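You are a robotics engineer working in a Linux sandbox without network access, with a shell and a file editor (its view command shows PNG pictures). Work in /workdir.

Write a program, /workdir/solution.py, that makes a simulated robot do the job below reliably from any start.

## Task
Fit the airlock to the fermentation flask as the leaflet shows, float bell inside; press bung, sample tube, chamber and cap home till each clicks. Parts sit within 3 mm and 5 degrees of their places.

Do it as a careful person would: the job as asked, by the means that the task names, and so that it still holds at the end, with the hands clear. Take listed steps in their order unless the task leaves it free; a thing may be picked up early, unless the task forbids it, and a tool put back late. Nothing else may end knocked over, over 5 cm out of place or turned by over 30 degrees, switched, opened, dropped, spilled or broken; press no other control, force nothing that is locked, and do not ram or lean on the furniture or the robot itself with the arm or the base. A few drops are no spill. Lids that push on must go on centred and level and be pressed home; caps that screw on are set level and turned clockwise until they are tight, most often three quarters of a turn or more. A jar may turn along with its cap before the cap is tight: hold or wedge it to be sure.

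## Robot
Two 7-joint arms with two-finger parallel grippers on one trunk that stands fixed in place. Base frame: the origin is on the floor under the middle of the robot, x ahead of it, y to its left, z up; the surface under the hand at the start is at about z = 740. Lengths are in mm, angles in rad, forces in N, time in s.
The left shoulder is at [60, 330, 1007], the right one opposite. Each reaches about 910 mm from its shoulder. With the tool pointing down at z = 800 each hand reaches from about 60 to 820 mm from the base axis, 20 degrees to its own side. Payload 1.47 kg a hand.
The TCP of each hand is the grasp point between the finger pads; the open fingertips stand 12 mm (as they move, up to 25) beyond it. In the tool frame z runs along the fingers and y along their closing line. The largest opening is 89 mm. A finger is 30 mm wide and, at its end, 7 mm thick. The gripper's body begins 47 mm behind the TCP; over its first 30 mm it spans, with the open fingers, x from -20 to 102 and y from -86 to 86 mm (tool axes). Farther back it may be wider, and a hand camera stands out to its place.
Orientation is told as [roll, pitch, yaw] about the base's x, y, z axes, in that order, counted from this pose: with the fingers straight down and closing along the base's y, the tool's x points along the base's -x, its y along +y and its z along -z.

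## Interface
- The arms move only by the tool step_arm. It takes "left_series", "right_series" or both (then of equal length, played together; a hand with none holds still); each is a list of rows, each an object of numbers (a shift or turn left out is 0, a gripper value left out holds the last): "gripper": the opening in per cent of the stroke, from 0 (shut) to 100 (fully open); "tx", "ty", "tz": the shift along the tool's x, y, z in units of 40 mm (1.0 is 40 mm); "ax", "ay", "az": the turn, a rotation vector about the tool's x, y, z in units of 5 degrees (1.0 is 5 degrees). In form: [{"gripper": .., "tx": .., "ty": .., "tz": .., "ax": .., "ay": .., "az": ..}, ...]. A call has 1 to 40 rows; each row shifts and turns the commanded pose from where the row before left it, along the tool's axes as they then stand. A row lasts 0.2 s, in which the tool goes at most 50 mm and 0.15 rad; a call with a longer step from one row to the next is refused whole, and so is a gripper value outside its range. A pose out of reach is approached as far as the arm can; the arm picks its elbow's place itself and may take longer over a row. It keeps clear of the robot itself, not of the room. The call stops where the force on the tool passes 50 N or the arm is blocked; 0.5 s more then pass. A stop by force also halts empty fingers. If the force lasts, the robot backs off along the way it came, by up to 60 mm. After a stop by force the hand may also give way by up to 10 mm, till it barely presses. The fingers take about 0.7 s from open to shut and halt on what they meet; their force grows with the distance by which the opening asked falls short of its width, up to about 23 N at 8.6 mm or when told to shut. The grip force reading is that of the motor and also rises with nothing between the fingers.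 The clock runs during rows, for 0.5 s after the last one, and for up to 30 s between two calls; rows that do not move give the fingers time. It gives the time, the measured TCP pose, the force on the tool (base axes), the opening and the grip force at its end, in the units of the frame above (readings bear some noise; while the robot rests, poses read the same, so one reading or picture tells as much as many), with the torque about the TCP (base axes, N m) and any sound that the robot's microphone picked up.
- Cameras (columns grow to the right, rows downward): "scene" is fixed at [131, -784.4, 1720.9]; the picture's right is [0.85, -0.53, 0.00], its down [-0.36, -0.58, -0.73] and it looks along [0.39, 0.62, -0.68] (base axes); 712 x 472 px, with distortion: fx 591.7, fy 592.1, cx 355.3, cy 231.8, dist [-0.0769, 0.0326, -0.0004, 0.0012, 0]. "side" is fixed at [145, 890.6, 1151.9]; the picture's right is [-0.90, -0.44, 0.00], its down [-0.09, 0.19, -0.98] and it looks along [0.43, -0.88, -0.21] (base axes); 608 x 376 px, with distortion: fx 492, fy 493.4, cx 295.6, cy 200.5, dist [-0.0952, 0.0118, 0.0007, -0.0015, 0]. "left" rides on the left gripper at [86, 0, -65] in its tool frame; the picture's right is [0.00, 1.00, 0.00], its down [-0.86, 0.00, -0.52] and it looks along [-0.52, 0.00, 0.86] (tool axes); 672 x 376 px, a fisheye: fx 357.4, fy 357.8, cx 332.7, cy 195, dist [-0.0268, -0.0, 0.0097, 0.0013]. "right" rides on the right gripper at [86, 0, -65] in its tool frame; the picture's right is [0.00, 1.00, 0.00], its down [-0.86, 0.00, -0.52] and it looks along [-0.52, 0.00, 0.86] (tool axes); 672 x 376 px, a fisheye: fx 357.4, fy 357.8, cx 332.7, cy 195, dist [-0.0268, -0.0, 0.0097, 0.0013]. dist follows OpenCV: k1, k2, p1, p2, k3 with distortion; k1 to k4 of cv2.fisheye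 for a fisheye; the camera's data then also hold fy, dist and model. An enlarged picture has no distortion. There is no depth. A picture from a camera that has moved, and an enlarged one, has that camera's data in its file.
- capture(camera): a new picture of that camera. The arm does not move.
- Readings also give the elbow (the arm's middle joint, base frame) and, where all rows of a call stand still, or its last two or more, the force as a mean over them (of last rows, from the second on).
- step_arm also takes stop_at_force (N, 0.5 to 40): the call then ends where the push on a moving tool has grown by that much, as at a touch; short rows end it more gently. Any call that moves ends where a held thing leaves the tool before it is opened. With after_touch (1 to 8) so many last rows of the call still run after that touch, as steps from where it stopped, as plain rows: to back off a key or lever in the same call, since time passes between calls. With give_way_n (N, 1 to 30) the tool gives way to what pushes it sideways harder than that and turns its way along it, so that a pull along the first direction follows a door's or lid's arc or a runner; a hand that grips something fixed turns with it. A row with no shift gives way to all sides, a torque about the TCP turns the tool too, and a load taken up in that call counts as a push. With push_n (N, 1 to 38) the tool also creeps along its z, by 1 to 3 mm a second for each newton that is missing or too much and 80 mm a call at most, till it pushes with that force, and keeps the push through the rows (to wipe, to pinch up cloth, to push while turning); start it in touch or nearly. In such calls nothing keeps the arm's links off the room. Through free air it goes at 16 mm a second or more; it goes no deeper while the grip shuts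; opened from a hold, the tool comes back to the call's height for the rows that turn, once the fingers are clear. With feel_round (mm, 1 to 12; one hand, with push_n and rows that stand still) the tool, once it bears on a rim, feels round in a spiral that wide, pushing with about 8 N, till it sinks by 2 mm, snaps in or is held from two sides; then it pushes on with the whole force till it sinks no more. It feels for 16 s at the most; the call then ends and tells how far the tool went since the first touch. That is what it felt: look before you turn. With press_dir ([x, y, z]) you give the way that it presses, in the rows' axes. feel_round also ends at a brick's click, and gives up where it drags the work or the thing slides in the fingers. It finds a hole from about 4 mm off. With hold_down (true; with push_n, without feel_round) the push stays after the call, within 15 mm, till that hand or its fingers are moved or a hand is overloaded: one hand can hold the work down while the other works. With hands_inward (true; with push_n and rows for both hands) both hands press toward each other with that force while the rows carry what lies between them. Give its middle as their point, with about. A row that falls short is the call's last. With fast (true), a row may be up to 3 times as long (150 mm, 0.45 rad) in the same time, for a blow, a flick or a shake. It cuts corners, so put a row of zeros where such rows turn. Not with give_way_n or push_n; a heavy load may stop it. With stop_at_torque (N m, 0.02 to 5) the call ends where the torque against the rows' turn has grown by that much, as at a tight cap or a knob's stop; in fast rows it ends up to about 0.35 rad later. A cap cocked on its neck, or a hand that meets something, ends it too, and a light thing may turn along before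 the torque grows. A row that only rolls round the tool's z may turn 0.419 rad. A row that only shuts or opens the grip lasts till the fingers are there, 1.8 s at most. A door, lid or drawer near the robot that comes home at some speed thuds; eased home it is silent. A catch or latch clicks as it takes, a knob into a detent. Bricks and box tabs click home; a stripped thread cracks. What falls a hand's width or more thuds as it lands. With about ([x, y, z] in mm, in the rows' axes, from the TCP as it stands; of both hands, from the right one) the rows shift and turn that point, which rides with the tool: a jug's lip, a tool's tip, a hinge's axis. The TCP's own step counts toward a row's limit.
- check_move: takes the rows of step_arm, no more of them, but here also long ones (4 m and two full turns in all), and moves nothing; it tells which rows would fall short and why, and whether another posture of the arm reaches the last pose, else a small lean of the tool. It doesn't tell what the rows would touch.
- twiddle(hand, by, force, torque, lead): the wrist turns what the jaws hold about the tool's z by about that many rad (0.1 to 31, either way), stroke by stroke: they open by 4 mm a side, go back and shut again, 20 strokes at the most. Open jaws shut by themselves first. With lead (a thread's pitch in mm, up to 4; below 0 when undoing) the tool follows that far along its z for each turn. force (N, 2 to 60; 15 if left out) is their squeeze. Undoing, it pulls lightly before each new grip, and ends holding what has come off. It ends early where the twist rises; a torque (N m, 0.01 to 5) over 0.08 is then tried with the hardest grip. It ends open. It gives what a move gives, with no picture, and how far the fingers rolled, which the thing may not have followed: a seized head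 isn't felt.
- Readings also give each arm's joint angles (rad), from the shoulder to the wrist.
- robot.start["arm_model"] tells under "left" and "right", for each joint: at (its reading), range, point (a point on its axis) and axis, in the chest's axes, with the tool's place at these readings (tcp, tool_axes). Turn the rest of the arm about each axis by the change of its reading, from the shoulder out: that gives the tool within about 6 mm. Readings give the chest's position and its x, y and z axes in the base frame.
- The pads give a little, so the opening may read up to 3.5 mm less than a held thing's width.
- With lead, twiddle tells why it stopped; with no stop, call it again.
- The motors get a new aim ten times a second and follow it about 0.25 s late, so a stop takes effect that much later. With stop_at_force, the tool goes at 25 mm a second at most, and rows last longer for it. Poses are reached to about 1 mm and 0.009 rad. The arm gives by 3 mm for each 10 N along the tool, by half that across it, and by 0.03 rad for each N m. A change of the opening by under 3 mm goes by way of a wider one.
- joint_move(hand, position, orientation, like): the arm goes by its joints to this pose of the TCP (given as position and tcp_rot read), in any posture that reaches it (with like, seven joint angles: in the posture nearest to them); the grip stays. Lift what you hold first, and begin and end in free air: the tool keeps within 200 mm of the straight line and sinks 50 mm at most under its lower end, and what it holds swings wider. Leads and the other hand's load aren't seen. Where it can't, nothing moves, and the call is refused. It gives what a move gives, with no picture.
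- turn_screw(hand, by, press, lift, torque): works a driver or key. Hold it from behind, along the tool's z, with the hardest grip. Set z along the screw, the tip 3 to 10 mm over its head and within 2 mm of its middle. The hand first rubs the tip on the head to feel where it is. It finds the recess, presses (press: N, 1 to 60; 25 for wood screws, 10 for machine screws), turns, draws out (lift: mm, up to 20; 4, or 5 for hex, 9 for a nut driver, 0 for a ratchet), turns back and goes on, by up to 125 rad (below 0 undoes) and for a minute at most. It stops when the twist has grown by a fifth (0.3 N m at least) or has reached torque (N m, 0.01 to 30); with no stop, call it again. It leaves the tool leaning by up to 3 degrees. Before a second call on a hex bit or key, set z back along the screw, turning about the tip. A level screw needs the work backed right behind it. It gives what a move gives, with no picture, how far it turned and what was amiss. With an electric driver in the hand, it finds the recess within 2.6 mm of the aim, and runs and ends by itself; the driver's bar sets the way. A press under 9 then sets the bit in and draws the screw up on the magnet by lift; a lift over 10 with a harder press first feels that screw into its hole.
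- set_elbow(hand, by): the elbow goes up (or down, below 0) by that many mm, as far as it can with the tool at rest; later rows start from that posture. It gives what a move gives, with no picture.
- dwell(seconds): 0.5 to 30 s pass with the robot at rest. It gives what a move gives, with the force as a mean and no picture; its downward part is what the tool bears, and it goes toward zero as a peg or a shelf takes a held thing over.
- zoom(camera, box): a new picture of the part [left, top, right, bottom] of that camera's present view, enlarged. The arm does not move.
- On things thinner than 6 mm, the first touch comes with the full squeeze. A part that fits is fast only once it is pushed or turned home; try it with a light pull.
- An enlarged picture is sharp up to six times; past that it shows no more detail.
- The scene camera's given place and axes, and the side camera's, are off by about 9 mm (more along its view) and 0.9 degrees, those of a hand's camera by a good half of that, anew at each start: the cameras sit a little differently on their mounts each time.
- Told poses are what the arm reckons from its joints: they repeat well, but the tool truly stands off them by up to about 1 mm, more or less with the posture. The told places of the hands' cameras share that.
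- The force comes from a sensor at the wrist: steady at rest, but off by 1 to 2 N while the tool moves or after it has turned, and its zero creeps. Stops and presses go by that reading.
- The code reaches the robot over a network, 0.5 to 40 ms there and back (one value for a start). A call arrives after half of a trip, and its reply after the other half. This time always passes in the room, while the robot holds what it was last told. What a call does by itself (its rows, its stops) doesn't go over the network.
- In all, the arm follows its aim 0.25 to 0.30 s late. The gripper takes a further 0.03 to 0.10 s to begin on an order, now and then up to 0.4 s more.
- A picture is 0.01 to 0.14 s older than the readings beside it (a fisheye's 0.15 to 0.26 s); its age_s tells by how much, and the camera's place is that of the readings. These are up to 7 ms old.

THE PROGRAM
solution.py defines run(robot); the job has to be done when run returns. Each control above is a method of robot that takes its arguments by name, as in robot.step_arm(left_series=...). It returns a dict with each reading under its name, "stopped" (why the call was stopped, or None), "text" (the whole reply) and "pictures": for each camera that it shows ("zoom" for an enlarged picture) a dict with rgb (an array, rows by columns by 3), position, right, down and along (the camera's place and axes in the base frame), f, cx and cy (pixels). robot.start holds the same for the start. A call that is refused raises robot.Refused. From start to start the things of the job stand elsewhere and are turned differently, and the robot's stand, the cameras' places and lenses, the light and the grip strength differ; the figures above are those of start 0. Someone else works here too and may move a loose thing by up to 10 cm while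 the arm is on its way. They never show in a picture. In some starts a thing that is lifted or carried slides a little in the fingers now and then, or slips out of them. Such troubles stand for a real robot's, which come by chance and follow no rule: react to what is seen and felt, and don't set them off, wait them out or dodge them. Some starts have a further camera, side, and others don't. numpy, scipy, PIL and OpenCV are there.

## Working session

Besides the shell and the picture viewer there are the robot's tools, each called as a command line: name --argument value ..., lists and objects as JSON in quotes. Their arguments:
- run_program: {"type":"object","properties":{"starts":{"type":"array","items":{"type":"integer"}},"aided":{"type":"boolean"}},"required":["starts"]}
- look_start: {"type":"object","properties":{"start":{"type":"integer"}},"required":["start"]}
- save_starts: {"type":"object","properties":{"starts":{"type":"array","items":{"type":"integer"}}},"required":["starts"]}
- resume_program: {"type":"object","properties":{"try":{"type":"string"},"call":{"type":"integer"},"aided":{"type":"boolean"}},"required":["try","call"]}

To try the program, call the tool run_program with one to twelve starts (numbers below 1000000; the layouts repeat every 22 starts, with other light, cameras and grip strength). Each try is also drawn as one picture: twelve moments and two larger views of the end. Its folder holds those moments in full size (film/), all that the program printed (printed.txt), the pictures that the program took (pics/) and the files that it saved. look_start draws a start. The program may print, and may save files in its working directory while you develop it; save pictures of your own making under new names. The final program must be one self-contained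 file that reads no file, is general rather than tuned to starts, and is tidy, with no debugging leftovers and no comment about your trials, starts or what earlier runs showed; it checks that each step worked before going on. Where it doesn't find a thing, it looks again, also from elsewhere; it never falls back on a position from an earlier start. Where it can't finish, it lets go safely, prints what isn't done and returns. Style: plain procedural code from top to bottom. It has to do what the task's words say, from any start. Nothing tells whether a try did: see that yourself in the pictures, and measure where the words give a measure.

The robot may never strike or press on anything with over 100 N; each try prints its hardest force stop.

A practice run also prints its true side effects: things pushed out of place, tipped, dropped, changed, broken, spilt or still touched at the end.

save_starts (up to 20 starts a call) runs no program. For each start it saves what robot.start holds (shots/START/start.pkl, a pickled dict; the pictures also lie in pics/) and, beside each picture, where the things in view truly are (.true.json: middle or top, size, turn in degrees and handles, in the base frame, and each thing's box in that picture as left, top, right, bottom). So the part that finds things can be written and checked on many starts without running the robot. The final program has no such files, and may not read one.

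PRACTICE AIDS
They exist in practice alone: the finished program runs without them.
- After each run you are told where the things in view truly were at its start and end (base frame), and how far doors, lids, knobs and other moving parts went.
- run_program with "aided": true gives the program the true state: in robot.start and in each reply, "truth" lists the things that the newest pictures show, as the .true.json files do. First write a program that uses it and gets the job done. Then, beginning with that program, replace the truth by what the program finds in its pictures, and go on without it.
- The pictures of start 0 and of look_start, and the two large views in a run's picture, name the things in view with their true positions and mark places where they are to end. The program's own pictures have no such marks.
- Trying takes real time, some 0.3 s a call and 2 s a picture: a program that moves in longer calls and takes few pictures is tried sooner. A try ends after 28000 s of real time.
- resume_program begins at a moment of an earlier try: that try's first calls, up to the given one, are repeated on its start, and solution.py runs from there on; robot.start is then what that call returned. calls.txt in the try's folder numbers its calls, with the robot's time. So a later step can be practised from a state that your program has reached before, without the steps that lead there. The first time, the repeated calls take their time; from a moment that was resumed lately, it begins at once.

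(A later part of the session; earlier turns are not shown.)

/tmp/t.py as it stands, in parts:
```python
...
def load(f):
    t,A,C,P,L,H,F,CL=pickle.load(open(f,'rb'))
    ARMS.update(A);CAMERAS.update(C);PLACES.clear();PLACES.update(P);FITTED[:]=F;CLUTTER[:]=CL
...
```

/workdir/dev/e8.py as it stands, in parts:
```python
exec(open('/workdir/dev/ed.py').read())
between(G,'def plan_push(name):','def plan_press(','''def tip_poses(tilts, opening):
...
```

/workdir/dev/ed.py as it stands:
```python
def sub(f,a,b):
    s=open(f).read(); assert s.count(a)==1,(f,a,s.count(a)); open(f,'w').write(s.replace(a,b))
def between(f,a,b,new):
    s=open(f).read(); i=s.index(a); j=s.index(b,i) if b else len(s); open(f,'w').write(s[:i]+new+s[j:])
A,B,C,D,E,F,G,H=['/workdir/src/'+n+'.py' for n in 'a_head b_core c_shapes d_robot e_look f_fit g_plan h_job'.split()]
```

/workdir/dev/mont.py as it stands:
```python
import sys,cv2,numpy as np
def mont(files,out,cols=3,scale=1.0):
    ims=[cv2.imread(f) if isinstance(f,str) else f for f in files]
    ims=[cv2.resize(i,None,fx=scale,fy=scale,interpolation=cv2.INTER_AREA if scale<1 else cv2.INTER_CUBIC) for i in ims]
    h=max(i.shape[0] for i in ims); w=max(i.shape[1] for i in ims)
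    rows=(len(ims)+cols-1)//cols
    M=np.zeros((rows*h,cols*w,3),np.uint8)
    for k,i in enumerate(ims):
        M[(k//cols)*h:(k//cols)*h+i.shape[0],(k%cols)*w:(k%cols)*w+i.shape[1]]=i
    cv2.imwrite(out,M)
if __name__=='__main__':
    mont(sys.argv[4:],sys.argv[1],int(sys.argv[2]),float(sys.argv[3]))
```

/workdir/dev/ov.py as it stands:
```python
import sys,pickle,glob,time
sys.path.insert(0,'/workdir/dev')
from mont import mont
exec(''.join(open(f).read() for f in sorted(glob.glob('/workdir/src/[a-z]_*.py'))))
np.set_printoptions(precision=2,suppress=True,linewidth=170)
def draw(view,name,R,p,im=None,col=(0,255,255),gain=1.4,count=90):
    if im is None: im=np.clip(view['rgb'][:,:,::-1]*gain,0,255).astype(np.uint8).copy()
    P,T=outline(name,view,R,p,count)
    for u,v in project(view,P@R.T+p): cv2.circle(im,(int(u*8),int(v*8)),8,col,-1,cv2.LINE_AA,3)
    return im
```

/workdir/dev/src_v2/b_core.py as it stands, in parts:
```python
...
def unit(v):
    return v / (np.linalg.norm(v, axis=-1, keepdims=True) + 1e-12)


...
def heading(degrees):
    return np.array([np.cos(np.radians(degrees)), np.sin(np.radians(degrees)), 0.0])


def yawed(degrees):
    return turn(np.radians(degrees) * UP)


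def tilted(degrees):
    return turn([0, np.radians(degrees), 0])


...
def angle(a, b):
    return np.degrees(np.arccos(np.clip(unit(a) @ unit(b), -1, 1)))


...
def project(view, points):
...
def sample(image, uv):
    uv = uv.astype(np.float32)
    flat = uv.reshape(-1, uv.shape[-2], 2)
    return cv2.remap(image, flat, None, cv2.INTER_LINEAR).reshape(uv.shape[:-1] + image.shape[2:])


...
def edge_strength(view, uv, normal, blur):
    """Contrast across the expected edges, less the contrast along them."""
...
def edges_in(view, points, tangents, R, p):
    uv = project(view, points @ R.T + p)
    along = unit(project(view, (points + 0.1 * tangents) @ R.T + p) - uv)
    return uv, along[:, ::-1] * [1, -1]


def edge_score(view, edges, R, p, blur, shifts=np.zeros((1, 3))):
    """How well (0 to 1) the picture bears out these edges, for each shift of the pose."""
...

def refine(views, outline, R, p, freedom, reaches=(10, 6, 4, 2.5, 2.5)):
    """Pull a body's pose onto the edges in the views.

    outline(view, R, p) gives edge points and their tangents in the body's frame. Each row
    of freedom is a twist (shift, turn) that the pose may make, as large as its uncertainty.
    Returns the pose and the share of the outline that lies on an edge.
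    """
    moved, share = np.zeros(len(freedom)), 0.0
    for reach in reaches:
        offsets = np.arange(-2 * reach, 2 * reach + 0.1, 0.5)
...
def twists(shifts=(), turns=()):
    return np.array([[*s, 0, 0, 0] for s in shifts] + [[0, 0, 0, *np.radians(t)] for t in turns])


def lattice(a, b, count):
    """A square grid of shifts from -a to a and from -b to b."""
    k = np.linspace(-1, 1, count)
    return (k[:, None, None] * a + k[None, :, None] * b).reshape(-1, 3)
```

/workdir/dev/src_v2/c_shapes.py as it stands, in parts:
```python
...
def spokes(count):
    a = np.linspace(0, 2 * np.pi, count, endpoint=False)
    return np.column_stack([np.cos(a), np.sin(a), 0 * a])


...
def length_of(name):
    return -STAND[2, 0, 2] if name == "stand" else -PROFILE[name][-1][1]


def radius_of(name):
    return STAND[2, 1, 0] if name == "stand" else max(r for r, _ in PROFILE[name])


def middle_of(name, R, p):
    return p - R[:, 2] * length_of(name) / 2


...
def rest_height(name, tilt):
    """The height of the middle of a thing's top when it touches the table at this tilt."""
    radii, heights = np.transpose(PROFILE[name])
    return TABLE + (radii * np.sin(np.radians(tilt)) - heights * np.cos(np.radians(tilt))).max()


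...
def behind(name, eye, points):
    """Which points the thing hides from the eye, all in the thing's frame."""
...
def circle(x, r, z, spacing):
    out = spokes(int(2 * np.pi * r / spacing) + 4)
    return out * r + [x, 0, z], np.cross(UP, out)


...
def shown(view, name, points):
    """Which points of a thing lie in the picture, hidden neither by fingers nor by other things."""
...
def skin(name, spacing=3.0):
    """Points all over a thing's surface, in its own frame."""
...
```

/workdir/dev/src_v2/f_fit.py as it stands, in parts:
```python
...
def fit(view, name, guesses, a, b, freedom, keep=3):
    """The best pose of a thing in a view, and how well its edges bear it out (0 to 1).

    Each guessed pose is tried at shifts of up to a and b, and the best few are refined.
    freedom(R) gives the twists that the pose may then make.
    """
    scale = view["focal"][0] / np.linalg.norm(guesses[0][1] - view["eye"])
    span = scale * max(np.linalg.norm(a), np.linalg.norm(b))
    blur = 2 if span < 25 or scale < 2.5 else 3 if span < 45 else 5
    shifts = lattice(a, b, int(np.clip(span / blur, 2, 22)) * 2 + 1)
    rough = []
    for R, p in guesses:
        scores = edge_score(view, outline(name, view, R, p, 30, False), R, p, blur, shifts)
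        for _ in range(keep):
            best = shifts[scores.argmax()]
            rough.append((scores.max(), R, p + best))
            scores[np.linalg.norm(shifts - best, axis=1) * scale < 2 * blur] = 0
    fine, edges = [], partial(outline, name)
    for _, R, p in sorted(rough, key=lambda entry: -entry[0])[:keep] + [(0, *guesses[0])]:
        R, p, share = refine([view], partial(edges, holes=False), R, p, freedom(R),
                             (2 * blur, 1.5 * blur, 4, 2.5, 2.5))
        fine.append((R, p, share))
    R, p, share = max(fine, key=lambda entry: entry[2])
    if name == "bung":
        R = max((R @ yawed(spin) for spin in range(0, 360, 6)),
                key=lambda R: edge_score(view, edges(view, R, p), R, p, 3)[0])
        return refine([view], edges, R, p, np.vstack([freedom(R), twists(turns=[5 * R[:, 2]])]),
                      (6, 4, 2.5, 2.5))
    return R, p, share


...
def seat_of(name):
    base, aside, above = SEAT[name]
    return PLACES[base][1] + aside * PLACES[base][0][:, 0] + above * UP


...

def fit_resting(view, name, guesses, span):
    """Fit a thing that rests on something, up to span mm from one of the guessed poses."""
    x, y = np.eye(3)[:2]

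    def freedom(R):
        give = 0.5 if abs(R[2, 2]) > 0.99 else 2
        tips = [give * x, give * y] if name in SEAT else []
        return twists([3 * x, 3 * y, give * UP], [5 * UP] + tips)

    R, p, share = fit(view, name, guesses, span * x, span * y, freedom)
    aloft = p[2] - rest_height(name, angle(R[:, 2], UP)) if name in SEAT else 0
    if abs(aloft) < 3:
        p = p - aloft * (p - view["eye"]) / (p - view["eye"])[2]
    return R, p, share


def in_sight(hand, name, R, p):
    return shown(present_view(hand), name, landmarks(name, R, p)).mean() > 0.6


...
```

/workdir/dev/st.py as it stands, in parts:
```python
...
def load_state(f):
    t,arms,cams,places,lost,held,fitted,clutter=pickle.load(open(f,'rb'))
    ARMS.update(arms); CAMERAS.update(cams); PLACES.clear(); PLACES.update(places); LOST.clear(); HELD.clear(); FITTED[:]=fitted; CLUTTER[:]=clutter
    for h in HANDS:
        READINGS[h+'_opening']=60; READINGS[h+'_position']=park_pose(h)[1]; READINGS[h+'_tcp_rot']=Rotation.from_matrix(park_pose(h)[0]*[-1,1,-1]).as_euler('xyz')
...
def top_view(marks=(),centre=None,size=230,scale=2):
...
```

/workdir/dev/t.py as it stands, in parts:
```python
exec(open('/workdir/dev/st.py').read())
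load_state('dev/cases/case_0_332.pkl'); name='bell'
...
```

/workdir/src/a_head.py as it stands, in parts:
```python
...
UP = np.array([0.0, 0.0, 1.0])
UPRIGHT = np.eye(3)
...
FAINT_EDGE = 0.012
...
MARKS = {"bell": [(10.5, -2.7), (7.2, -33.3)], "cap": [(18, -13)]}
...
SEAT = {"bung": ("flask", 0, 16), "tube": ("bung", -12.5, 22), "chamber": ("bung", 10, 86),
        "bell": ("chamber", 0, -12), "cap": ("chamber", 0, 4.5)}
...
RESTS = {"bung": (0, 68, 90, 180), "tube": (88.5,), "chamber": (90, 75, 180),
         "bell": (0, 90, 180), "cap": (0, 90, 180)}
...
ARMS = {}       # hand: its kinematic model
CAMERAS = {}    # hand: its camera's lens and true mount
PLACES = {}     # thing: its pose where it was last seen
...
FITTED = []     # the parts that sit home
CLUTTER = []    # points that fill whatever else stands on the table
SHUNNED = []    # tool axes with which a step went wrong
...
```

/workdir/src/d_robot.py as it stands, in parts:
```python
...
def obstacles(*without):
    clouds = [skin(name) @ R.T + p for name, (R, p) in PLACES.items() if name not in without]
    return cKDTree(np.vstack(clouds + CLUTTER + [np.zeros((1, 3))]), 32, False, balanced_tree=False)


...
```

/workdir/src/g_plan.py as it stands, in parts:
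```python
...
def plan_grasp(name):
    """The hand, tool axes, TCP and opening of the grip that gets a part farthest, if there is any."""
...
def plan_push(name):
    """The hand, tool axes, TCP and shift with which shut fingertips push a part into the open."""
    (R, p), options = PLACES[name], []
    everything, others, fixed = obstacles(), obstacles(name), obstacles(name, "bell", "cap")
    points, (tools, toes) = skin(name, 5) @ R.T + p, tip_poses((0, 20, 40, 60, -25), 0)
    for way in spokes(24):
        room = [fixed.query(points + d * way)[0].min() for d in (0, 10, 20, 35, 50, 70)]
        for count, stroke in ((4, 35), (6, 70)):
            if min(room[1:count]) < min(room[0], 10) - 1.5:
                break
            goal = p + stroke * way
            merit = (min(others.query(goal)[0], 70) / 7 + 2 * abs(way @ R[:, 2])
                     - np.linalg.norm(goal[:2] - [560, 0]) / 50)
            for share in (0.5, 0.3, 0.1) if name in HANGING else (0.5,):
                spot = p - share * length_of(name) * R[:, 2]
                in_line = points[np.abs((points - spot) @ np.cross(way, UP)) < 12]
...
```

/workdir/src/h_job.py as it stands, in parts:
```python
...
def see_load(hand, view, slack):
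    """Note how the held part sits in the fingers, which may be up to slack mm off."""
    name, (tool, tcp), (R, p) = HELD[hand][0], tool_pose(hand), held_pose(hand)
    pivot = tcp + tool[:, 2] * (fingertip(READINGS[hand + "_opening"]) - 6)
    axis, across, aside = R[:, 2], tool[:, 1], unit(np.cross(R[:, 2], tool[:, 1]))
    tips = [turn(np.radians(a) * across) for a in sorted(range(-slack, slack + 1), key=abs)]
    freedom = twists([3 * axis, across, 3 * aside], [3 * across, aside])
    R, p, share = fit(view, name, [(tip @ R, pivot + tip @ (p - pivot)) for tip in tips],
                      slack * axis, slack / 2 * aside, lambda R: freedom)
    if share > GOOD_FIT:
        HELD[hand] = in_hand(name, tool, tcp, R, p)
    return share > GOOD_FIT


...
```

```bash
cd /workdir && python3 - <<'E'
exec(open('/workdir/dev/ed.py').read())
sub(G,"for count, stroke in ((4, 35), (6, 70)):","for count, stroke in ((3, 15), (4, 35), (6, 70)):")
sub(G,"for d in (0, 10, 20, 35, 50, 70)]","for d in (0, 7, 15, 35, 50, 70)]")
E
cat > dev/rnd.py <<'E'
exec(open('/workdir/dev/st.py').read())
name=sys.argv[1]; N=int(sys.argv[2]); rng=np.random.default_rng(int(sys.argv[3]))
cases=dict(bell='0_261 1_250 4_319 6_455 7_386',cap='0_261 1_250 4_319 6_455 7_386',tube='0_093 1_089 2_162 4_091 6_166 7_141',chamber='0_160 1_182 4_165 6_332 7_235',bung='0_027 1_028 2_027 4_028 6_026 7_027')[name].split()
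res=[]; ims=[]; t0=time.time()
for i in range(N):
    c=cases[i%len(cases)]; load_state(f'dev/cases/case_{c}.pkl')
    if name=='cap': FITTED.append('bell'); PLACES['bell']=UPRIGHT,seat_of('bell')
    tree=obstacles(name)
    while 1:
        base=PLACES[rng.choice(['flask','stand'])][1]; tilt=rng.choice(RESTS[name] if name!='chamber' else (90,90,75))
        R=yawed(rng.uniform(0,360))@tilted(tilt); m=base+heading(rng.uniform(0,360))*rng.uniform(20,130)
        p=m+R[:,2]*length_of(name)/2; p[2]=rest_height(name,tilt)
        if tree.query(skin(name)@R.T+p)[0].min()>2 and np.hypot(*(m-PLACES['flask'][1])[:2])>64: break
    PLACES[name]=R,p; out=''; SHUNNED.clear()
    for k in range(5):
        r=plan_grasp(name)
        if r: out+='G'; break
        try: h,T,tcp,push=plan_push(name)
        except Trouble: out+='X'; break
        out+='p'; SHUNNED.append(T); n=np.linalg.norm(push); st=min((15,35,70),key=lambda s:abs(n-15-s)); p=p+unit(push)*st; PLACES[name]=R,p
    res.append(out)
    if out[-1]!='G':
        pickle.dump((0,ARMS,CAMERAS,PLACES,set(),{},FITTED,CLUTTER),open(f'dev/cases/hard_{name}_{sys.argv[3]}_{i}.pkl','wb'))
        im=top_view(centre=p[:2]); cv2.putText(im,f'{i} {c} {out} {p[:2].round()} t{tilt}',(5,50),0,1.5,(0,0,0),3); ims.append(im)
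print(name,' '.join(res),f'{time.time()-t0:.0f}s')
if ims: mont(ims,f'dev/m_{name}.png',4,.35)
E
export OMP_NUM_THREADS=1 OPENBLAS_NUM_THREADS=1; (python3 dev/rnd.py bell 40 1; python3 dev/rnd.py chamber 30 1) & (python3 dev/rnd.py tube 40 1; python3 dev/rnd.py cap 25 1;python3 dev/rnd.py bung 24 1); wait
```

```text
bell G G G G G G G G G G pG X G G ppG X G G G G G G G X G G pG G G pG G G G G G G G G G G 95s
chamber G G G G G G G G G G G G G G X G G G G G G G G G G G G G G G 31s
tube G G G pG G ppX G pG G G G G G G G G G pppX pppX G G G G ppX pG ppppp G pG pG ppppp ppppp pG G G pG pG G pG G pG 137s
cap G G G G G G G pppG G G ppppX G G G pX G G G G G G X pG pG pG 64s
bung G G G G G G G G G G G pX X pG G G G G G X G G G G 45s
```

```bash
cd /workdir && python3 - <<'E'
import cv2,numpy as np
ims=[cv2.imread(f'dev/m_{n}.png') for n in 'bell chamber tube cap bung'.split()]
w=max(i.shape[1] for i in ims)
cv2.imwrite('dev/m.png',cv2.resize(np.vstack([np.pad(i,((0,0),(0,w-i.shape[1]),(0,0))) for i in ims]),None,fx=.75,fy=.75,interpolation=cv2.INTER_AREA))
E
```

```text
(no output)
```

View /workdir/dev/m.png

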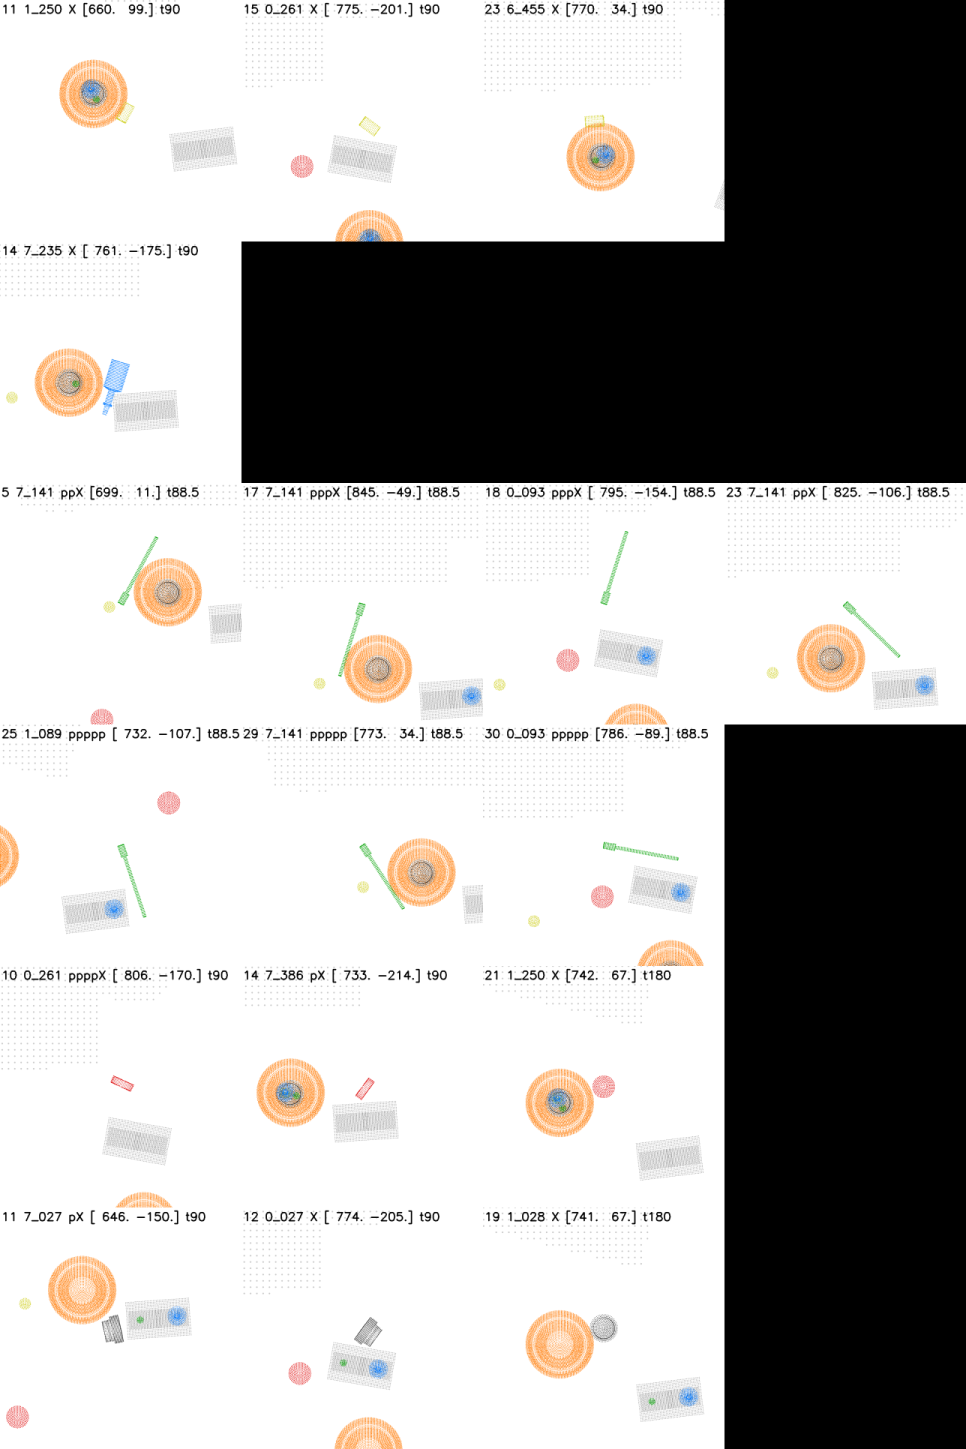

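```bash
cd /workdir && cat > dev/e9.py <<'E'
exec(open('/workdir/dev/ed.py').read())
between(F,'def fit_resting(','def in_sight(','''def marks_seen(view, name, R, p):
    """By how much more the picture bears out the marks of a part's ends than it belies them."""
    eye, total = (view["eye"] - p) @ R, 0
    for r, z in MARKS[name]:
        points, tangents = circle(0, r, z, 1)
        mouth = points if r == radius_of(name) else points * [1, 1, 0] - length_of(name) * UP
        seen = shown(view, name, points @ R.T + p) & ~behind(name, eye, mouth)
        if seen.any():
            uv, normal = edges_in(view, points[seen], tangents[seen], R, p)
            across = uv[:, None] + np.arange(-3, 4)[:, None] * normal[:, None]
            strength = edge_strength(view, across, normal[:, None], 1.3).max(axis=1)
            total += (strength / (strength + FAINT_EDGE) - 0.4).sum()
    return total


def fit_resting(view, name, guesses, span):
    """Fit a thing that rests on something, up to span mm from one of the guessed poses.

    From close by, its size in the picture tells its height better than the arm's readings do.
    """
    x, y = np.eye(3)[:2]
    firm, loose = (twists([3 * x, 3 * y, give * UP], [5 * UP] + [tip * x, tip * y] * (name in SEAT))
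                   for give, tip in ((0.3, 0.2), (3, 0.7)))
    R, p, share = fit(view, name, guesses, span * x, span * y, firm)
    ray = p - view["eye"]
    freed = max((refine([view], partial(outline, name), R, p + farther * ray, loose)
                 for farther in (0, 0.015, -0.015, 0.03, -0.03)), key=lambda entry: entry[2])
    if freed[2] > share + (0.1 if np.linalg.norm(ray) > 300 else -0.03):
        R, p, share = freed
    if name in MARKS:
        twin = R @ tilted(180), p - length_of(name) * R[:, 2]
        if marks_seen(view, name, *twin) > marks_seen(view, name, R, p) + 3:
            R, p = twin
    return R, p, share


''')
sub(F,"    freedom(R) gives the twists that the pose may then make.\n","    The rows of freedom are the twists that the pose may then make.\n")
sub(F,"R, p, freedom(R),\n","R, p, freedom,\n")
sub(F,"np.vstack([freedom(R), twists","np.vstack([freedom, twists")
sub(H,"lambda R: freedom)","freedom)")
E
python3 dev/e9.py; cat > dev/refit.py <<'E'
exec(open('/workdir/dev/ov.py').read())
out=[]
for f in sorted(sum((glob.glob(f'runs/{a}/f*.pkl') for a in sys.argv[2:]),[])):
    v,name,g,(a,b),held,(R,p,share),t=pickle.load(open(f,'rb'))
    if t is None or abs(a[1])+abs(a[2])>1e-6 or any(h[0]==name for h in held.values()): continue
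    c=np.array(t['centre'])
    if np.linalg.norm(middle_of(name,R,p)-c)>40 and share<.3: continue
    v['rgb']=cv2.imdecode(v['rgb'],1)
    R2,p2,s2=fit_resting(v,name,g,a[0])
    m=(marks_seen(v,name,R2,p2),marks_seen(v,name,R2@tilted(180),p2-length_of(name)*R2[:,2])) if name in MARKS else None
    out.append(dict(f=f,name=name,dist=np.linalg.norm(p-v['eye']),s=(share,s2),e=(middle_of(name,R,p)-c,middle_of(name,R2,p2)-c),tilt=(angle(R[:,2],UP),angle(R2[:,2],UP),t.get('tilt')),m=m,face=angle(R2[:,2],v['eye']-p2)))
pickle.dump(out,open(sys.argv[1],'wb'))
E
export OMP_NUM_THREADS=1 OPENBLAS_NUM_THREADS=1; time (python3 dev/refit.py /tmp/r1.pkl 021_start0 021_start1 021_start2 021_start4 & python3 dev/refit.py /tmp/r2.pkl 021_start6 021_start7; wait)
cat > dev/rep.py <<'E'
import pickle,numpy as np,sys
np.set_printoptions(precision=1,suppress=True,linewidth=170)
o=pickle.load(open('/tmp/r1.pkl','rb'))+pickle.load(open('/tmp/r2.pkl','rb'))
for n in 'flask stand bung tube chamber bell cap'.split():
    for near in (1,0):
        x=[r for r in o if r['name']==n and (r['dist']<300)==near and 'start7' not in r['f'] and np.linalg.norm(r['e'][0])<30]
        if not x: continue
        print(n,'near' if near else 'far',len(x),*[f"| share {np.mean([r['s'][k] for r in x]):.2f} min {np.min([r['s'][k] for r in x]):.2f} xy {np.percentile([np.hypot(*r['e'][k][:2]) for r in x],[50,90,100])} z {np.percentile([abs(r['e'][k][2]) for r in x],[50,90,100])}" for k in(0,1)])
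for r in o:
    big=np.linalg.norm(r['e'][1])
    if (big>3.5 and big<30 and 'start7' not in r['f']) or (big>30 and r['s'][1]>.4) or (r['s'][1]<.55 and big<30): print(r['f'][9:],r['name'],int(r['dist']),np.array(r['s'])*100,*r['e'],np.array(r['tilt'],float))
if len(sys.argv)>1:
  for r in o:
    if r['m'] and r['name']==sys.argv[1]: print(r['f'][14:-4],int(r['dist']),f"t{r['tilt'][1]:.0f}/{r['tilt'][2]} f{r['face']:.0f}",np.array(r['m']),end=' ; ')
E
python3 dev/rep.py bell
```

```text
flask near 13 | share 0.85 min 0.73 xy [0.9 1.9 2. ] z [0.3 0.6 0.7] | share 0.87 min 0.81 xy [1.1 1.7 2.4] z [0.5 2.7 2.8]
flask far 37 | share 0.83 min 0.62 xy [1.7 3.2 6.5] z [0.4 0.6 0.9] | share 0.86 min 0.67 xy [1.4 2.4 2.7] z [0.6 4.4 5.8]
stand near 6 | share 0.85 min 0.79 xy [1.7 2.1 2.1] z [0.2 0.3 0.4] | share 0.87 min 0.80 xy [1.7 1.9 2. ] z [2.1 3.2 3.9]
stand far 42 | share 0.85 min 0.71 xy [1.6 3.2 4.6] z [0.4 1.4 1.8] | share 0.85 min 0.71 xy [1.6 3.2 4.6] z [0.4 1.4 1.8]
bung near 69 | share 0.87 min 0.68 xy [0.8 1.4 2.4] z [0.5 1.3 1.6] | share 0.88 min 0.75 xy [0.7 1.3 2.2] z [0.5 1.4 2.1]
bung far 29 | share 0.90 min 0.65 xy [1.2 2.3 2.9] z [0.3 1.  1.4] | share 0.90 min 0.69 xy [1.2 2.3 2.9] z [0.2 0.5 1.3]
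tube near 53 | share 0.80 min 0.62 xy [ 1.   1.8 18.7] z [ 0.4  1.2 16.2] | share 0.81 min 0.64 xy [ 1.1  2.3 23.1] z [ 0.6  1.6 15. ]
tube far 25 | share 0.79 min 0.56 xy [2.3 3.8 7.4] z [0.6 1.7 2.2] | share 0.77 min 0.56 xy [2.3 3.9 7.5] z [0.1 0.8 1.2]
chamber near 39 | share 0.82 min 0.35 xy [1.1 2.  4.8] z [0.3 1.1 1.4] | share 0.81 min 0.39 xy [1.2 2.4 4.3] z [0.4 1.3 3.8]
chamber far 18 | share 0.62 min 0.39 xy [ 2.6 20.  27.6] z [0.7 1.4 2.4] | share 0.60 min 0.25 xy [ 2.7 19.3 36.8] z [ 0.5  0.9 34. ]
bell near 67 | share 0.81 min 0.62 xy [1.2 2.  3.6] z [0.5 1.2 1.6] | share 0.81 min 0.55 xy [1.2 2.1 3.5] z [0.6 1.2 1.7]
bell far 47 | share 0.86 min 0.65 xy [1.5 2.2 3.9] z [0.5 1.  2. ] | share 0.86 min 0.68 xy [1.5 2.2 3.8] z [0.5 0.8 5.6]
cap far 5 | share 0.91 min 0.90 xy [2.3 3.7 4.4] z [0.5 0.5 0.6] | share 0.90 min 0.87 xy [2.3 3.7 4.4] z [0.5 0.5 0.5]
start1/f001.pkl flask 291 [72.9 87.7] [-1.6 -1.1  0.3] [-1.8 -1.6 -2.7] [0. 0. 0.]
start1/f028.pkl flask 332 [67.9 87.4] [-2.6 -1.5 -0.5] [-1.8 -0.2 -4.3] [0. 0. 0.]
start1/f044.pkl tube 415 [78.2 68.6] [-1.5 -2.9  0.9] [-1.6 -3.6 -0.1] [88.9 88.5 88. ]
start1/f058.pkl flask 372 [68.8 86.7] [-2.2 -2.5 -0.7] [-1.2  0.2 -5. ] [0. 0. 0.]
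start1/f086.pkl bell 441 [97.3 93.8] [-2.5 -1.4 -2. ] [-3.7 -1.1 -4.9] [88.5 89.1 89. ]
start4/f002.pkl stand 444 [94. 94.] [-0.4 -4.6  0.4] [-0.4 -4.6  0.5] [0. 0. 0.]
start4/f005.pkl chamber 410 [81.3 80.9] [-0.4 -4.5  0.3] [-0.5 -4.8  0.1] [0.2 0.1 0. ]
start4/f006.pkl tube 406 [96.6 96.7] [-0.2 -3.9 -0.2] [-0.2 -3.8 -0.1] [0.3 0.1 0. ]
start4/f007.pkl bell 488 [83.4 79.9] [-1.1 -3.7  0.4] [-1.  -3.7  0.5] [0.4 0.1 0. ]
start4/f008.pkl cap 512 [89.6 87.1] [-0.3 -4.4  0.6] [-0.3 -4.4  0.5] [0.3 0.1 0. ]
start4/f010.pkl stand 376 [86.  84.8] [-0.  -4.   0.6] [-0.  -4.   0.5] [0. 0. 0.]
start4/f028.pkl flask 496 [61.6 92.9] [-0.6 -6.5  0.2] [ 0.   0.1 -5.4] [0. 0. 0.]
start4/f050.pkl flask 555 [61.8 94.1] [-0.5 -6.1 -0. ] [ 0.   0.5 -5.8] [0. 0. 0.]
start4/f060.pkl chamber 499 [48.  46.2] [ -7.4 -15.1  -1.2] [ -7.1 -14.1  -0.5] [88.8 90.  90. ]
start4/f061.pkl chamber 497 [51. 50.] [ -6.5 -13.1  -0.4] [ -6.6 -13.   -0.5] [88.3 88.8 90. ]
start4/f063.pkl chamber 180 [35.5 39.5] [ 1.1 -4.6 -1.2] [ 1.4 -4.1 -2. ] [89.8 88.9 90. ]
start4/f064.pkl chamber 180 [42.1 49.1] [ 1.3 -4.2 -1.4] [ 0.4 -3.6 -1. ] [89.9 88.9 90. ]
start4/f066.pkl chamber 419 [40.7 40.5] [-3.4 -7.8  0.9] [-3.7 -9.5 -0.5] [89.2 90.  90. ]
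start4/f067.pkl chamber 419 [47.1 42.9] [-2.2 -4.3  1.2] [-2.4 -5.  -0.5] [89.9 89.2 90. ]
start4/f093.pkl chamber 447 [42.4 44.1] [20.6 18.4  1. ] [20.7 18.4  1.3] [92. 92. 90.]
start4/f102.pkl flask 494 [88.6 90.8] [-2.2 -2.6 -0.1] [ 0.5  1.1 -4.5] [0. 0. 0.]
start6/f003.pkl tube 519 [92.2 91. ] [-1.2 -3.3  0.1] [-1.2 -3.4 -0. ] [0.1 0.  0. ]
start6/f048.pkl stand 292 [78.6 81.4] [-1.4 -0.6  0.1] [-1.5 -0.9  3.9] [0. 0. 0.]
start6/f066.pkl tube 201 [81.9 65.8] [  5.7 -12.8 -13.4] [  6.1 -13.4  -8.5] [82.6 89.3 88. ]
start6/f067.pkl tube 145 [79.1 78.5] [  8.5 -16.7 -16.2] [ 10.4 -20.7 -15. ] [79.6 81.3 88. ]
start6/f081.pkl tube 186 [69.3 73.9] [ 0.1 -1.4  0.3] [-1.2  1.4  3.7] [88.4 89.7 88. ]
start6/f082.pkl tube 138 [73.3 79.2] [-0.1 -1.   0.4] [  5.7 -12.9  -7.3] [88.6 86.4 88. ]
start6/f086.pkl tube 417 [75.  74.1] [ 6.7 -3.1  1.2] [ 6.8 -3.1 -0.1] [89.3 88.5 89. ]
start6/f087.pkl tube 417 [55.9 55.9] [ 6.  -2.3  0.8] [ 6.1 -2.4  0.6] [89.4 89.3 89. ]
start6/f129.pkl chamber 482 [39.2 38.6] [-4.  -0.4  2.4] [-3.4 -1.4  0.5] [89.9 90.  82. ]
start6/f130.pkl chamber 483 [53.8 48.3] [-1.9 -1.4  0.6] [-2.1 -1.5  0.5] [87.7 89.9 82. ]
start6/f134.pkl chamber 183 [68.3 51.2] [-0.8 -0.2 -0.1] [-2.8  0.5  3.8] [82.7 86.6 82. ]
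start6/f136.pkl chamber 120 [56.4 53.5] [-0.6 -0.4 -0.7] [-0.7 -0.4 -0.3] [82.3 82.1 82. ]
start6/f157.pkl bell 497 [78.6 92.4] [-0.7 -0.6 -0.4] [-1.9  2.1 -5.6] [88.6 89.2 89. ]
start6/f160.pkl bell 168 [73.6 77.7] [-0.8  3.5  1.4] [-0.8  3.4  1.3] [89.7 89.6 89. ]
start7/f111.pkl chamber 92 [33.4 35. ] [-11.6   1.4  -0.7] [-11.8   1.4  -0.7] [89.7 89.6 90. ]
start7/f112.pkl chamber 107 [42.4 40.1] [ 4.4  0.1 -0.5] [-10.3   3.5  -0.9] [90.1 89.7 90. ]
start7/f132.pkl flask 265 [36.6 42.9] [4.8 2.7 0.5] [ 3.9  2.3 -7.6] [0. 0. 0.]
0/f005 451 t0/0 f21 [17.7 14.3] ; 0/f097 185 t0/0 f27 [15.4 -2.3] ; 0/f098 139 t0/0 f37 [ 8.6 -6.8] ; 0/f099 120 t0/0 f44 [10.  -5.5] ; 0/f101 444 t180/180 f167 [46.1 19.5] ; 0/f102 444 t180/180 f167 [46.1 19.5] ; 0/f105 203 t179/180 f126 [43.8 -1.4] ; 0/f106 157 t179/180 f118 [29.8 -0.8] ; 0/f107 135 t179/180 f112 [20.7 -6. ] ; 0/f109 422 t90/89 f90 [10.3 12.2] ; 0/f110 423 t89/89 f89 [10.4 12.7] ; 0/f113 174 t88/89 f43 [16.8  4.3] ; 0/f114 127 t88/89 f33 [17.1  7.8] ; 0/f115 108 t89/89 f25 [17.6  1.5] ; 0/f117 492 t180/180 f150 [44.9 16.4] ; 0/f118 492 t180/180 f150 [45.2 16.4] ; 1/f007 442 t0/0 f19 [19.3  9.9] ; 1/f082 179 t0/0 f19 [16.   5.2] ; 1/f083 134 t0/0 f31 [ 8.9 -5.7] ; 1/f084 117 t0/0 f39 [13.5 -8.4] ; 1/f086 441 t89/89 f70 [18.   5.2] ; 1/f087 440 t88/89 f69 [17.7  5.8] ; 1/f089 178 t88/89 f35 [17.5 -2.5] ; 1/f090 131 t89/89 f25 [17.7 -1.1] ; 1/f091 110 t89/89 f17 [17.2  7.8] ; 1/f093 430 t0/0 f0 [ 38.2 -12.9] ; 1/f094 430 t0/0 f0 [ 38.2 -12.3] ; 1/f096 202 t1/0 f64 [12.4  5.6] ; 1/f097 154 t1/0 f76 [15.4 -1.9] ; 1/f098 133 t0/0 f86 [11.3 -2.9] ; 1/f100 422 t90/89 f95 [ 12.2 -14.2] ; 1/f101 422 t90/89 f95 [  8.7 -13.8] ; 1/f103 189 t88/89 f60 [16.9  1.9] ; 1/f104 145 t88/89 f73 [17.1 -5.9] ; 1/f105 128 t88/89 f81 [6.2 6.8] ; 1/f107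 429 t0/0 f0 [ 38.2 -11.1] ; 1/f108 429 t0/0 f0 [ 38.2 -11.4] ; 1/f110 200 t1/0 f64 [13.5  1.1] ; 1/f111 152 t1/0 f77 [14.5 -1. ] ; 1/f112 132 t1/0 f85 [15.8  2.5] ; 1/f114 421 t90/89 f95 [ 16.4 -13.5] ; 1/f115 421 t90/89 f95 [  9.5 -13.3] ; 1/f117 188 t88/89 f60 [16.8  4.5] ; 1/f118 145 t88/89 f73 [16.9 -3.4] ; 1/f119 127 t88/89 f80 [4.3 5.1] ; 1/f121 430 t0/0 f0 [ 38.2 -12.2] ; 1/f122 430 t0/0 f0 [ 38.2 -12.8] ; 1/f124 201 t1/0 f63 [14.2  0. ] ; 1/f125 153 t1/0 f76 [15.2 -1.9] ; 1/f126 132 t1/0 f85 [16.9 -1.6] ; 1/f128 422 t90/89 f95 [  9.6 -12.5] ; 1/f129 422 t90/89 f95 [  5.8 -12.8] ; 1/f131 188 t88/89 f60 [16.1  1.7] ; 1/f132 145 t88/89 f72 [17.2 -3. ] ; 1/f133 128 t88/89 f81 [5.5 5.6] ; 1/f135 431 t0/0 f0 [ 38.2 -11.3] ; 1/f136 431 t0/0 f0 [ 38.2 -12.1] ; 1/f138 201 t0/0 f64 [14.1  0. ] ; 1/f139 151 t1/0 f77 [16.1 -3.3] ; 1/f140 132 t0/0 f86 [15.9 -8.4] ; 1/f142 421 t90/89 f95 [  8.2 -13.2] ; 1/f143 421 t90/89 f95 [ 10.8 -13.7] ; 1/f145 190 t88/89 f60 [16.4  3.6] ; 1/f146 145 t88/89 f73 [17.5 -5.7] ; 1/f147 128 t88/89 f80 [6.4 2.6] ; 1/f149 430 t0/0 f0 [ 38.2 -10.2] ; 1/f150 430 t0/0 f0 [ 38.2 -12.5] ; 1/f152 202 t1/0 f64 [12.6  3.6] ; 1/f153 154 t1/0 f77 [15.2 -0.5] ; 1/f154 133 t1/0 f85 [13.   0.5] ; 1/f156 421 t90/89 f95 [  7.6 -13.8] ; 1/f157 422 t90/89 f95 [  4.6 -14.1] ; 1/f159 189 t88/89 f60 [16.3  0.6] ; 1/f160 144 t88/89 f73 [16.8 -3.7] ; 1/f161 128 t88/89 f81 [6.8 7.7] ; 2/f004 431 t0/0 f9 [20.3 10.2] ; 4/f007 488 t0/0 f28 [19.1 12.8] ; 4/f115 187 t0/0 f29 [12.  -4.6] ; 4/f118 445 t0/0 f13 [19.3  7. ] ; 4/f119 445 t0/0 f13 [19.2  7.1] ; 6/f004 487 t0/0 f31 [18.9 16.3] ; 6/f153 179 t0/0 f11 [17.9  6.2] ; 6/f154 136 t0/0 f23 [8.9 1.3] ; 6/f155 119 t0/0 f31 [10.3 -1.8] ; 6/f157 497 t89/89 f59 [13.4 14.6] ; 6/f158 496 t89/89 f122 [25.9 14.2] ; 6/f160 168 t90/89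 f38 [17.8 -1. ] ; 6/f161 124 t90/89 f159 [22.4  2.6] ; 6/f162 106 t89/89 f166 [38.9 11.5] ; 6/f164 422 t0/180 f1 [38.1 27.6] ; 6/f165 422 t0/180 f1 [38.1 27.7] ; 6/f167 193 t179/180 f125 [42.9 -0.1] ; 6/f168 146 t179/180 f115 [24.  -1.1] ; 6/f169 125 t180/180 f108 [ 3.3 -6. ] ; 6/f171 412 t90/90 f89 [ 9.5 12.1] ; 6/f172 412 t90/90 f90 [ 9.5 11.9] ; 6/f174 182 t90/90 f72 [18.7 -4.8] ; 6/f175 139 t90/90 f83 [15.4 16.1] ; 6/f176 122 t89/90 f91 [ -1.9 -12.6] ; 6/f178 414 t90/89 f94 [  3.7 -13.7] ; 6/f179 414 t90/89 f95 [  1.  -13.5] ; 6/f181 182 t89/89 f70 [14.7 -5.4] ; 6/f182 138 t88/89 f85 [13.3  9.6] ; 6/f183 122 t88/89 f93 [-0.9 -6.3] ; 6/f185 412 t90/89 f94 [  3.7 -13.3] ; 6/f186 411 t89/89 f92 [  9.3 -12.9] ; 6/f188 183 t88/89 f72 [16.6 -4.6] ; 6/f189 139 t88/89 f84 [12.6  5.8] ; 6/f190 121 t88/89 f93 [-3.3 -5.8] ; 6/f192 422 t0/0 f1 [ 38.1 -10.5] ; 6/f193 422 t0/0 f1 [38.  -7.2] ; 6/f195 194 t1/0 f64 [14.7  3.1] ; 6/f196 145 t1/0 f78 [15.2  2.3] ; 6/f197 125 t1/0 f87 [14.8 -4.5] ; 7/f005 457 t0/0 f22 [19.1  9.3] ; 7/f141 178 t0/0 f11 [17.7  2.8] ; 7/f142 134 t0/0 f23 [10.6 -2.4] ; 7/f143 118 t0/0 f32 [ 9.6 -3.2] ; 7/f145 447 t90/89 f113 [40.3 -5.1] ; 7/f146 447 t86/89 f109 [42.6 -5.2] ; 
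real	1m19.747s
user	2m9.479s
sys	0m3.694s
```

```bash
cd /workdir && python3 dev/mont.py dev/m.png 3 .62 runs/021_start6/f066_tube.jpg runs/021_start6/f082_tube.jpg runs/021_start4/f060_chamber.jpg runs/021_start4/f063_chamber.jpg runs/021_start4/f093_chamber.jpg runs/021_start6/f129_chamber.jpg
```

```text
(no output)
```

View /workdir/dev/m.png

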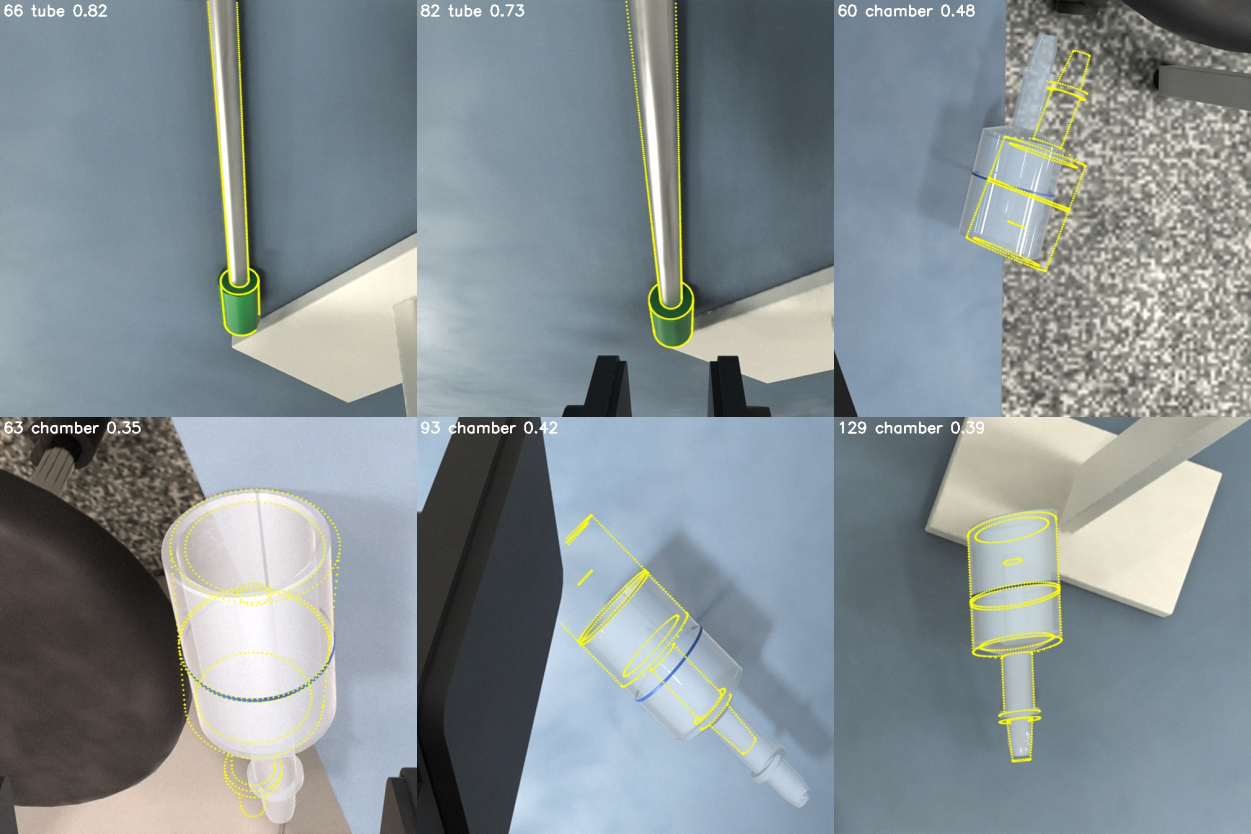

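```bash
cd /workdir && cat > dev/t.py <<'E'
exec(open('/workdir/dev/ov.py').read())
import matplotlib
E
cat > dev/t.py <<'E'
exec(open('/workdir/dev/ov.py').read())
rows=[]
for f in sorted(glob.glob('runs/02*/f*_bell.jpg')):
    v,name,g,(a,b),held,(R,p,share),t=pickle.load(open(f[:-9]+'.pkl','rb'))
    if share<.45: continue
    v['rgb']=cv2.imdecode(v['rgb'],1)
    if (v['eye']-middle_of(name,R,p))@R[:,2]<0: R,p=R@tilted(180),p-length_of(name)*R[:,2]
    face=angle(R[:,2],v['eye']-p)
    if face>78: continue
    pts=np.vstack([spokes(24)*r for r in (2,4,6,8)])@R.T+p
    s=shown(v,name,pts)
    g=np.log(cv2.GaussianBlur(v['rgb'].astype(np.float32),(0,0),1.5).sum(-1)+30)
    val=sample(g,project(v,pts[s]))
    rows.append((np.subtract(*np.percentile(val,[90,10])),face,np.linalg.norm(p-v['eye']),s.mean(),f[9:-9],t and t.get('tilt')))
for r in sorted(rows)[::1]:
    if r[0]>.035: print(f'{r[0]:.2f} f{r[1]:.0f} d{r[2]:.0f} {r[3]:.1f} {r[4][5:]} t{r[5]}',end=' | ')
print(len(rows))
E
python3 dev/t.py
```

```text
0.04 f59 d189 1.0 1/f117 t89 | 0.04 f22 d457 1.0 7/f005 t0 | 0.04 f28 d489 1.0 4/f007 t0 | 0.04 f22 d457 1.0 7/f005 t0 | 0.04 f19 d179 1.0 1/f082 t0 | 0.04 f21 d452 1.0 0/f005 t0 | 0.05 f59 d188 1.0 1/f131 t89 | 0.05 f59 d190 1.0 1/f145 t89 | 0.05 f11 d180 1.0 6/f153 t0 | 0.06 f17 d111 1.0 1/f091 t89 | 0.06 f69 d441 1.0 1/f086 t89 | 0.06 f25 d108 1.0 0/f115 t89 | 0.06 f59 d189 1.0 1/f103 t89 | 0.06 f35 d178 1.0 1/f089 t89 | 0.06 f69 d441 1.0 1/f087 t89 | 0.07 f31 d135 1.0 1/f083 t0 | 0.07 f25 d131 1.0 1/f090 t89 | 0.07 f62 d479 1.0 6/f158 t89 | 0.07 f62 d480 1.0 6/f157 t89 | 0.07 f72 d183 1.0 6/f188 t89 | 0.08 f72 d183 1.0 6/f174 t90 | 0.08 f59 d189 1.0 1/f159 t89 | 0.08 f70 d182 1.0 6/f181 t89 | 0.09 f44 d120 1.0 0/f099 t0 | 0.10 f64 d185 1.0 1/f096 t0 | 0.10 f33 d128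 1.0 0/f114 t89 | 0.11 f37 d139 1.0 0/f098 t0 | 0.12 f43 d175 1.0 0/f113 t89 | 0.12 f73 d146 1.0 1/f146 t89 | 0.13 f73 d145 1.0 1/f104 t89 | 0.13 f73 d145 1.0 1/f118 t89 | 0.14 f72 d146 1.0 1/f132 t89 | 0.14 f64 d184 1.0 1/f152 t0 | 0.14 f73 d145 1.0 1/f160 t89 | 0.16 f39 d118 1.0 1/f084 t0 | 0.22 f39 d117 1.0 1/f085 t0 | 0.23 f44 d120 1.0 0/f100 t0 | 0.23 f31 d119 1.0 6/f155 t0 | 0.23 f64 d176 1.0 6/f195 t0 | 0.26 f17 d112 1.0 1/f092 t89 | 0.27 f25 d109 1.0 0/f116 t89 | 0.28 f23 d137 1.0 6/f154 t0 | 0.31 f23 d135 1.0 7/f142 t0 | 0.37 f32 d119 1.0 6/f156 t0 | 0.45 f77 d140 1.0 1/f139 t0 | 0.45 f76 d141 1.0 1/f125 t0 | 0.49 f77 d141 1.0 1/f111 t0 | 0.51 f19 d106 1.0 6/f162 t89 | 0.51 f75 d438 1.0 7/f146 t89 | 0.52 f77 d142 1.0 1/f153 t0 | 0.52 f76 d142 1.0 1/f097 t0 | 0.53 f32 d118 1.0 7/f143 t0 | 0.53 f75 d437 1.0 7/f145 t89 | 0.64 f31 d118 1.0 7/f144 t0 | 0.68 f27 d124 1.0 6/f161 t89 | 0.77 f78 d134 1.0 6/f196 t0 | 0.77 f74 d144 1.0 0/f106 t180 | 0.84 f19 d109 1.0 6/f163 t89 | 0.85 f38 d168 1.0 6/f160 t89 | 0.86 f62 d185 1.0 0/f105 t180 | 0.86 f64 d176 1.0 6/f167 t180 | 1.12 f32 d462 1.0 0/f118 t180 | 1.14 f32 d462 1.0 0/f117 t180 | 1.51 f1 d387 1.0 6/f165 t180 | 1.53 f1 d387 1.0 6/f164 t180 | 1.59 f14 d411 1.0 0/f101 t180 | 1.60 f14 d411 1.0 0/f102 t180 | 95
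```

```bash
cd /workdir && cat > dev/t.py <<'E'
exec(open('/workdir/dev/ov.py').read())
rows=[]
for f in sorted(glob.glob('runs/02*/f*_bell.jpg')):
    v,name,g,(a,b),held,(R,p,share),t=pickle.load(open(f[:-9]+'.pkl','rb'))
    if share<.45: continue
    v['rgb']=cv2.imdecode(v['rgb'],1)
    if (v['eye']-middle_of(name,R,p))@R[:,2]<0: R,p=R@tilted(180),p-length_of(name)*R[:,2]
    face=angle(R[:,2],v['eye']-p)
    if face>70: continue
    sc=edge_score(v,circle(0,7.2,-1.7,1),R,p,1.3,lattice(.8*R[:,0],.8*R[:,1],9)).max()
    rows.append((sc,face,np.linalg.norm(p-v['eye']),f[9:-9],t and t.get('tilt')))
for r in sorted(rows)[-32:]:
    print(f'{r[0]:.2f} f{r[1]:.0f} d{r[2]:.0f} {r[3][5:]} t{r[4]}',end=' | ')
print(len(rows))
E
python3 dev/t.py
```

```text
0.28 f30 d488 6/f004 t0 | 0.29 f64 d183 1/f110 t0 | 0.29 f64 d184 1/f138 t0 | 0.30 f31 d487 6/f004 t0 | 0.31 f63 d183 1/f124 t0 | 0.31 f64 d176 6/f195 t0 | 0.33 f39 d117 1/f085 t0 | 0.33 f59 d189 1/f103 t89 | 0.34 f44 d120 0/f100 t0 | 0.35 f43 d175 0/f113 t89 | 0.35 f59 d189 1/f117 t89 | 0.36 f59 d189 1/f159 t89 | 0.36 f64 d185 1/f096 t0 | 0.36 f59 d190 1/f145 t89 | 0.38 f64 d184 1/f152 t0 | 0.40 f59 d188 1/f131 t89 | 0.41 f38 d168 6/f160 t89 | 0.43 f69 d441 1/f087 t89 | 0.44 f62 d479 6/f158 t89 | 0.46 f62 d480 6/f157 t89 | 0.46 f69 d441 1/f086 t89 | 0.49 f27 d124 6/f161 t89 | 0.80 f62 d185 0/f105 t180 | 0.81 f19 d106 6/f162 t89 | 0.82 f19 d109 6/f163 t89 | 0.83 f64 d176 6/f167 t180 | 0.96 f1 d387 6/f164 t180 | 0.96 f1 d387 6/f165 t180 | 0.96 f32 d462 0/f117 t180 | 0.96 f32 d462 0/f118 t180 | 0.97 f14 d411 0/f102 t180 | 0.97 f14 d411 0/f101 t180 | 79
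```

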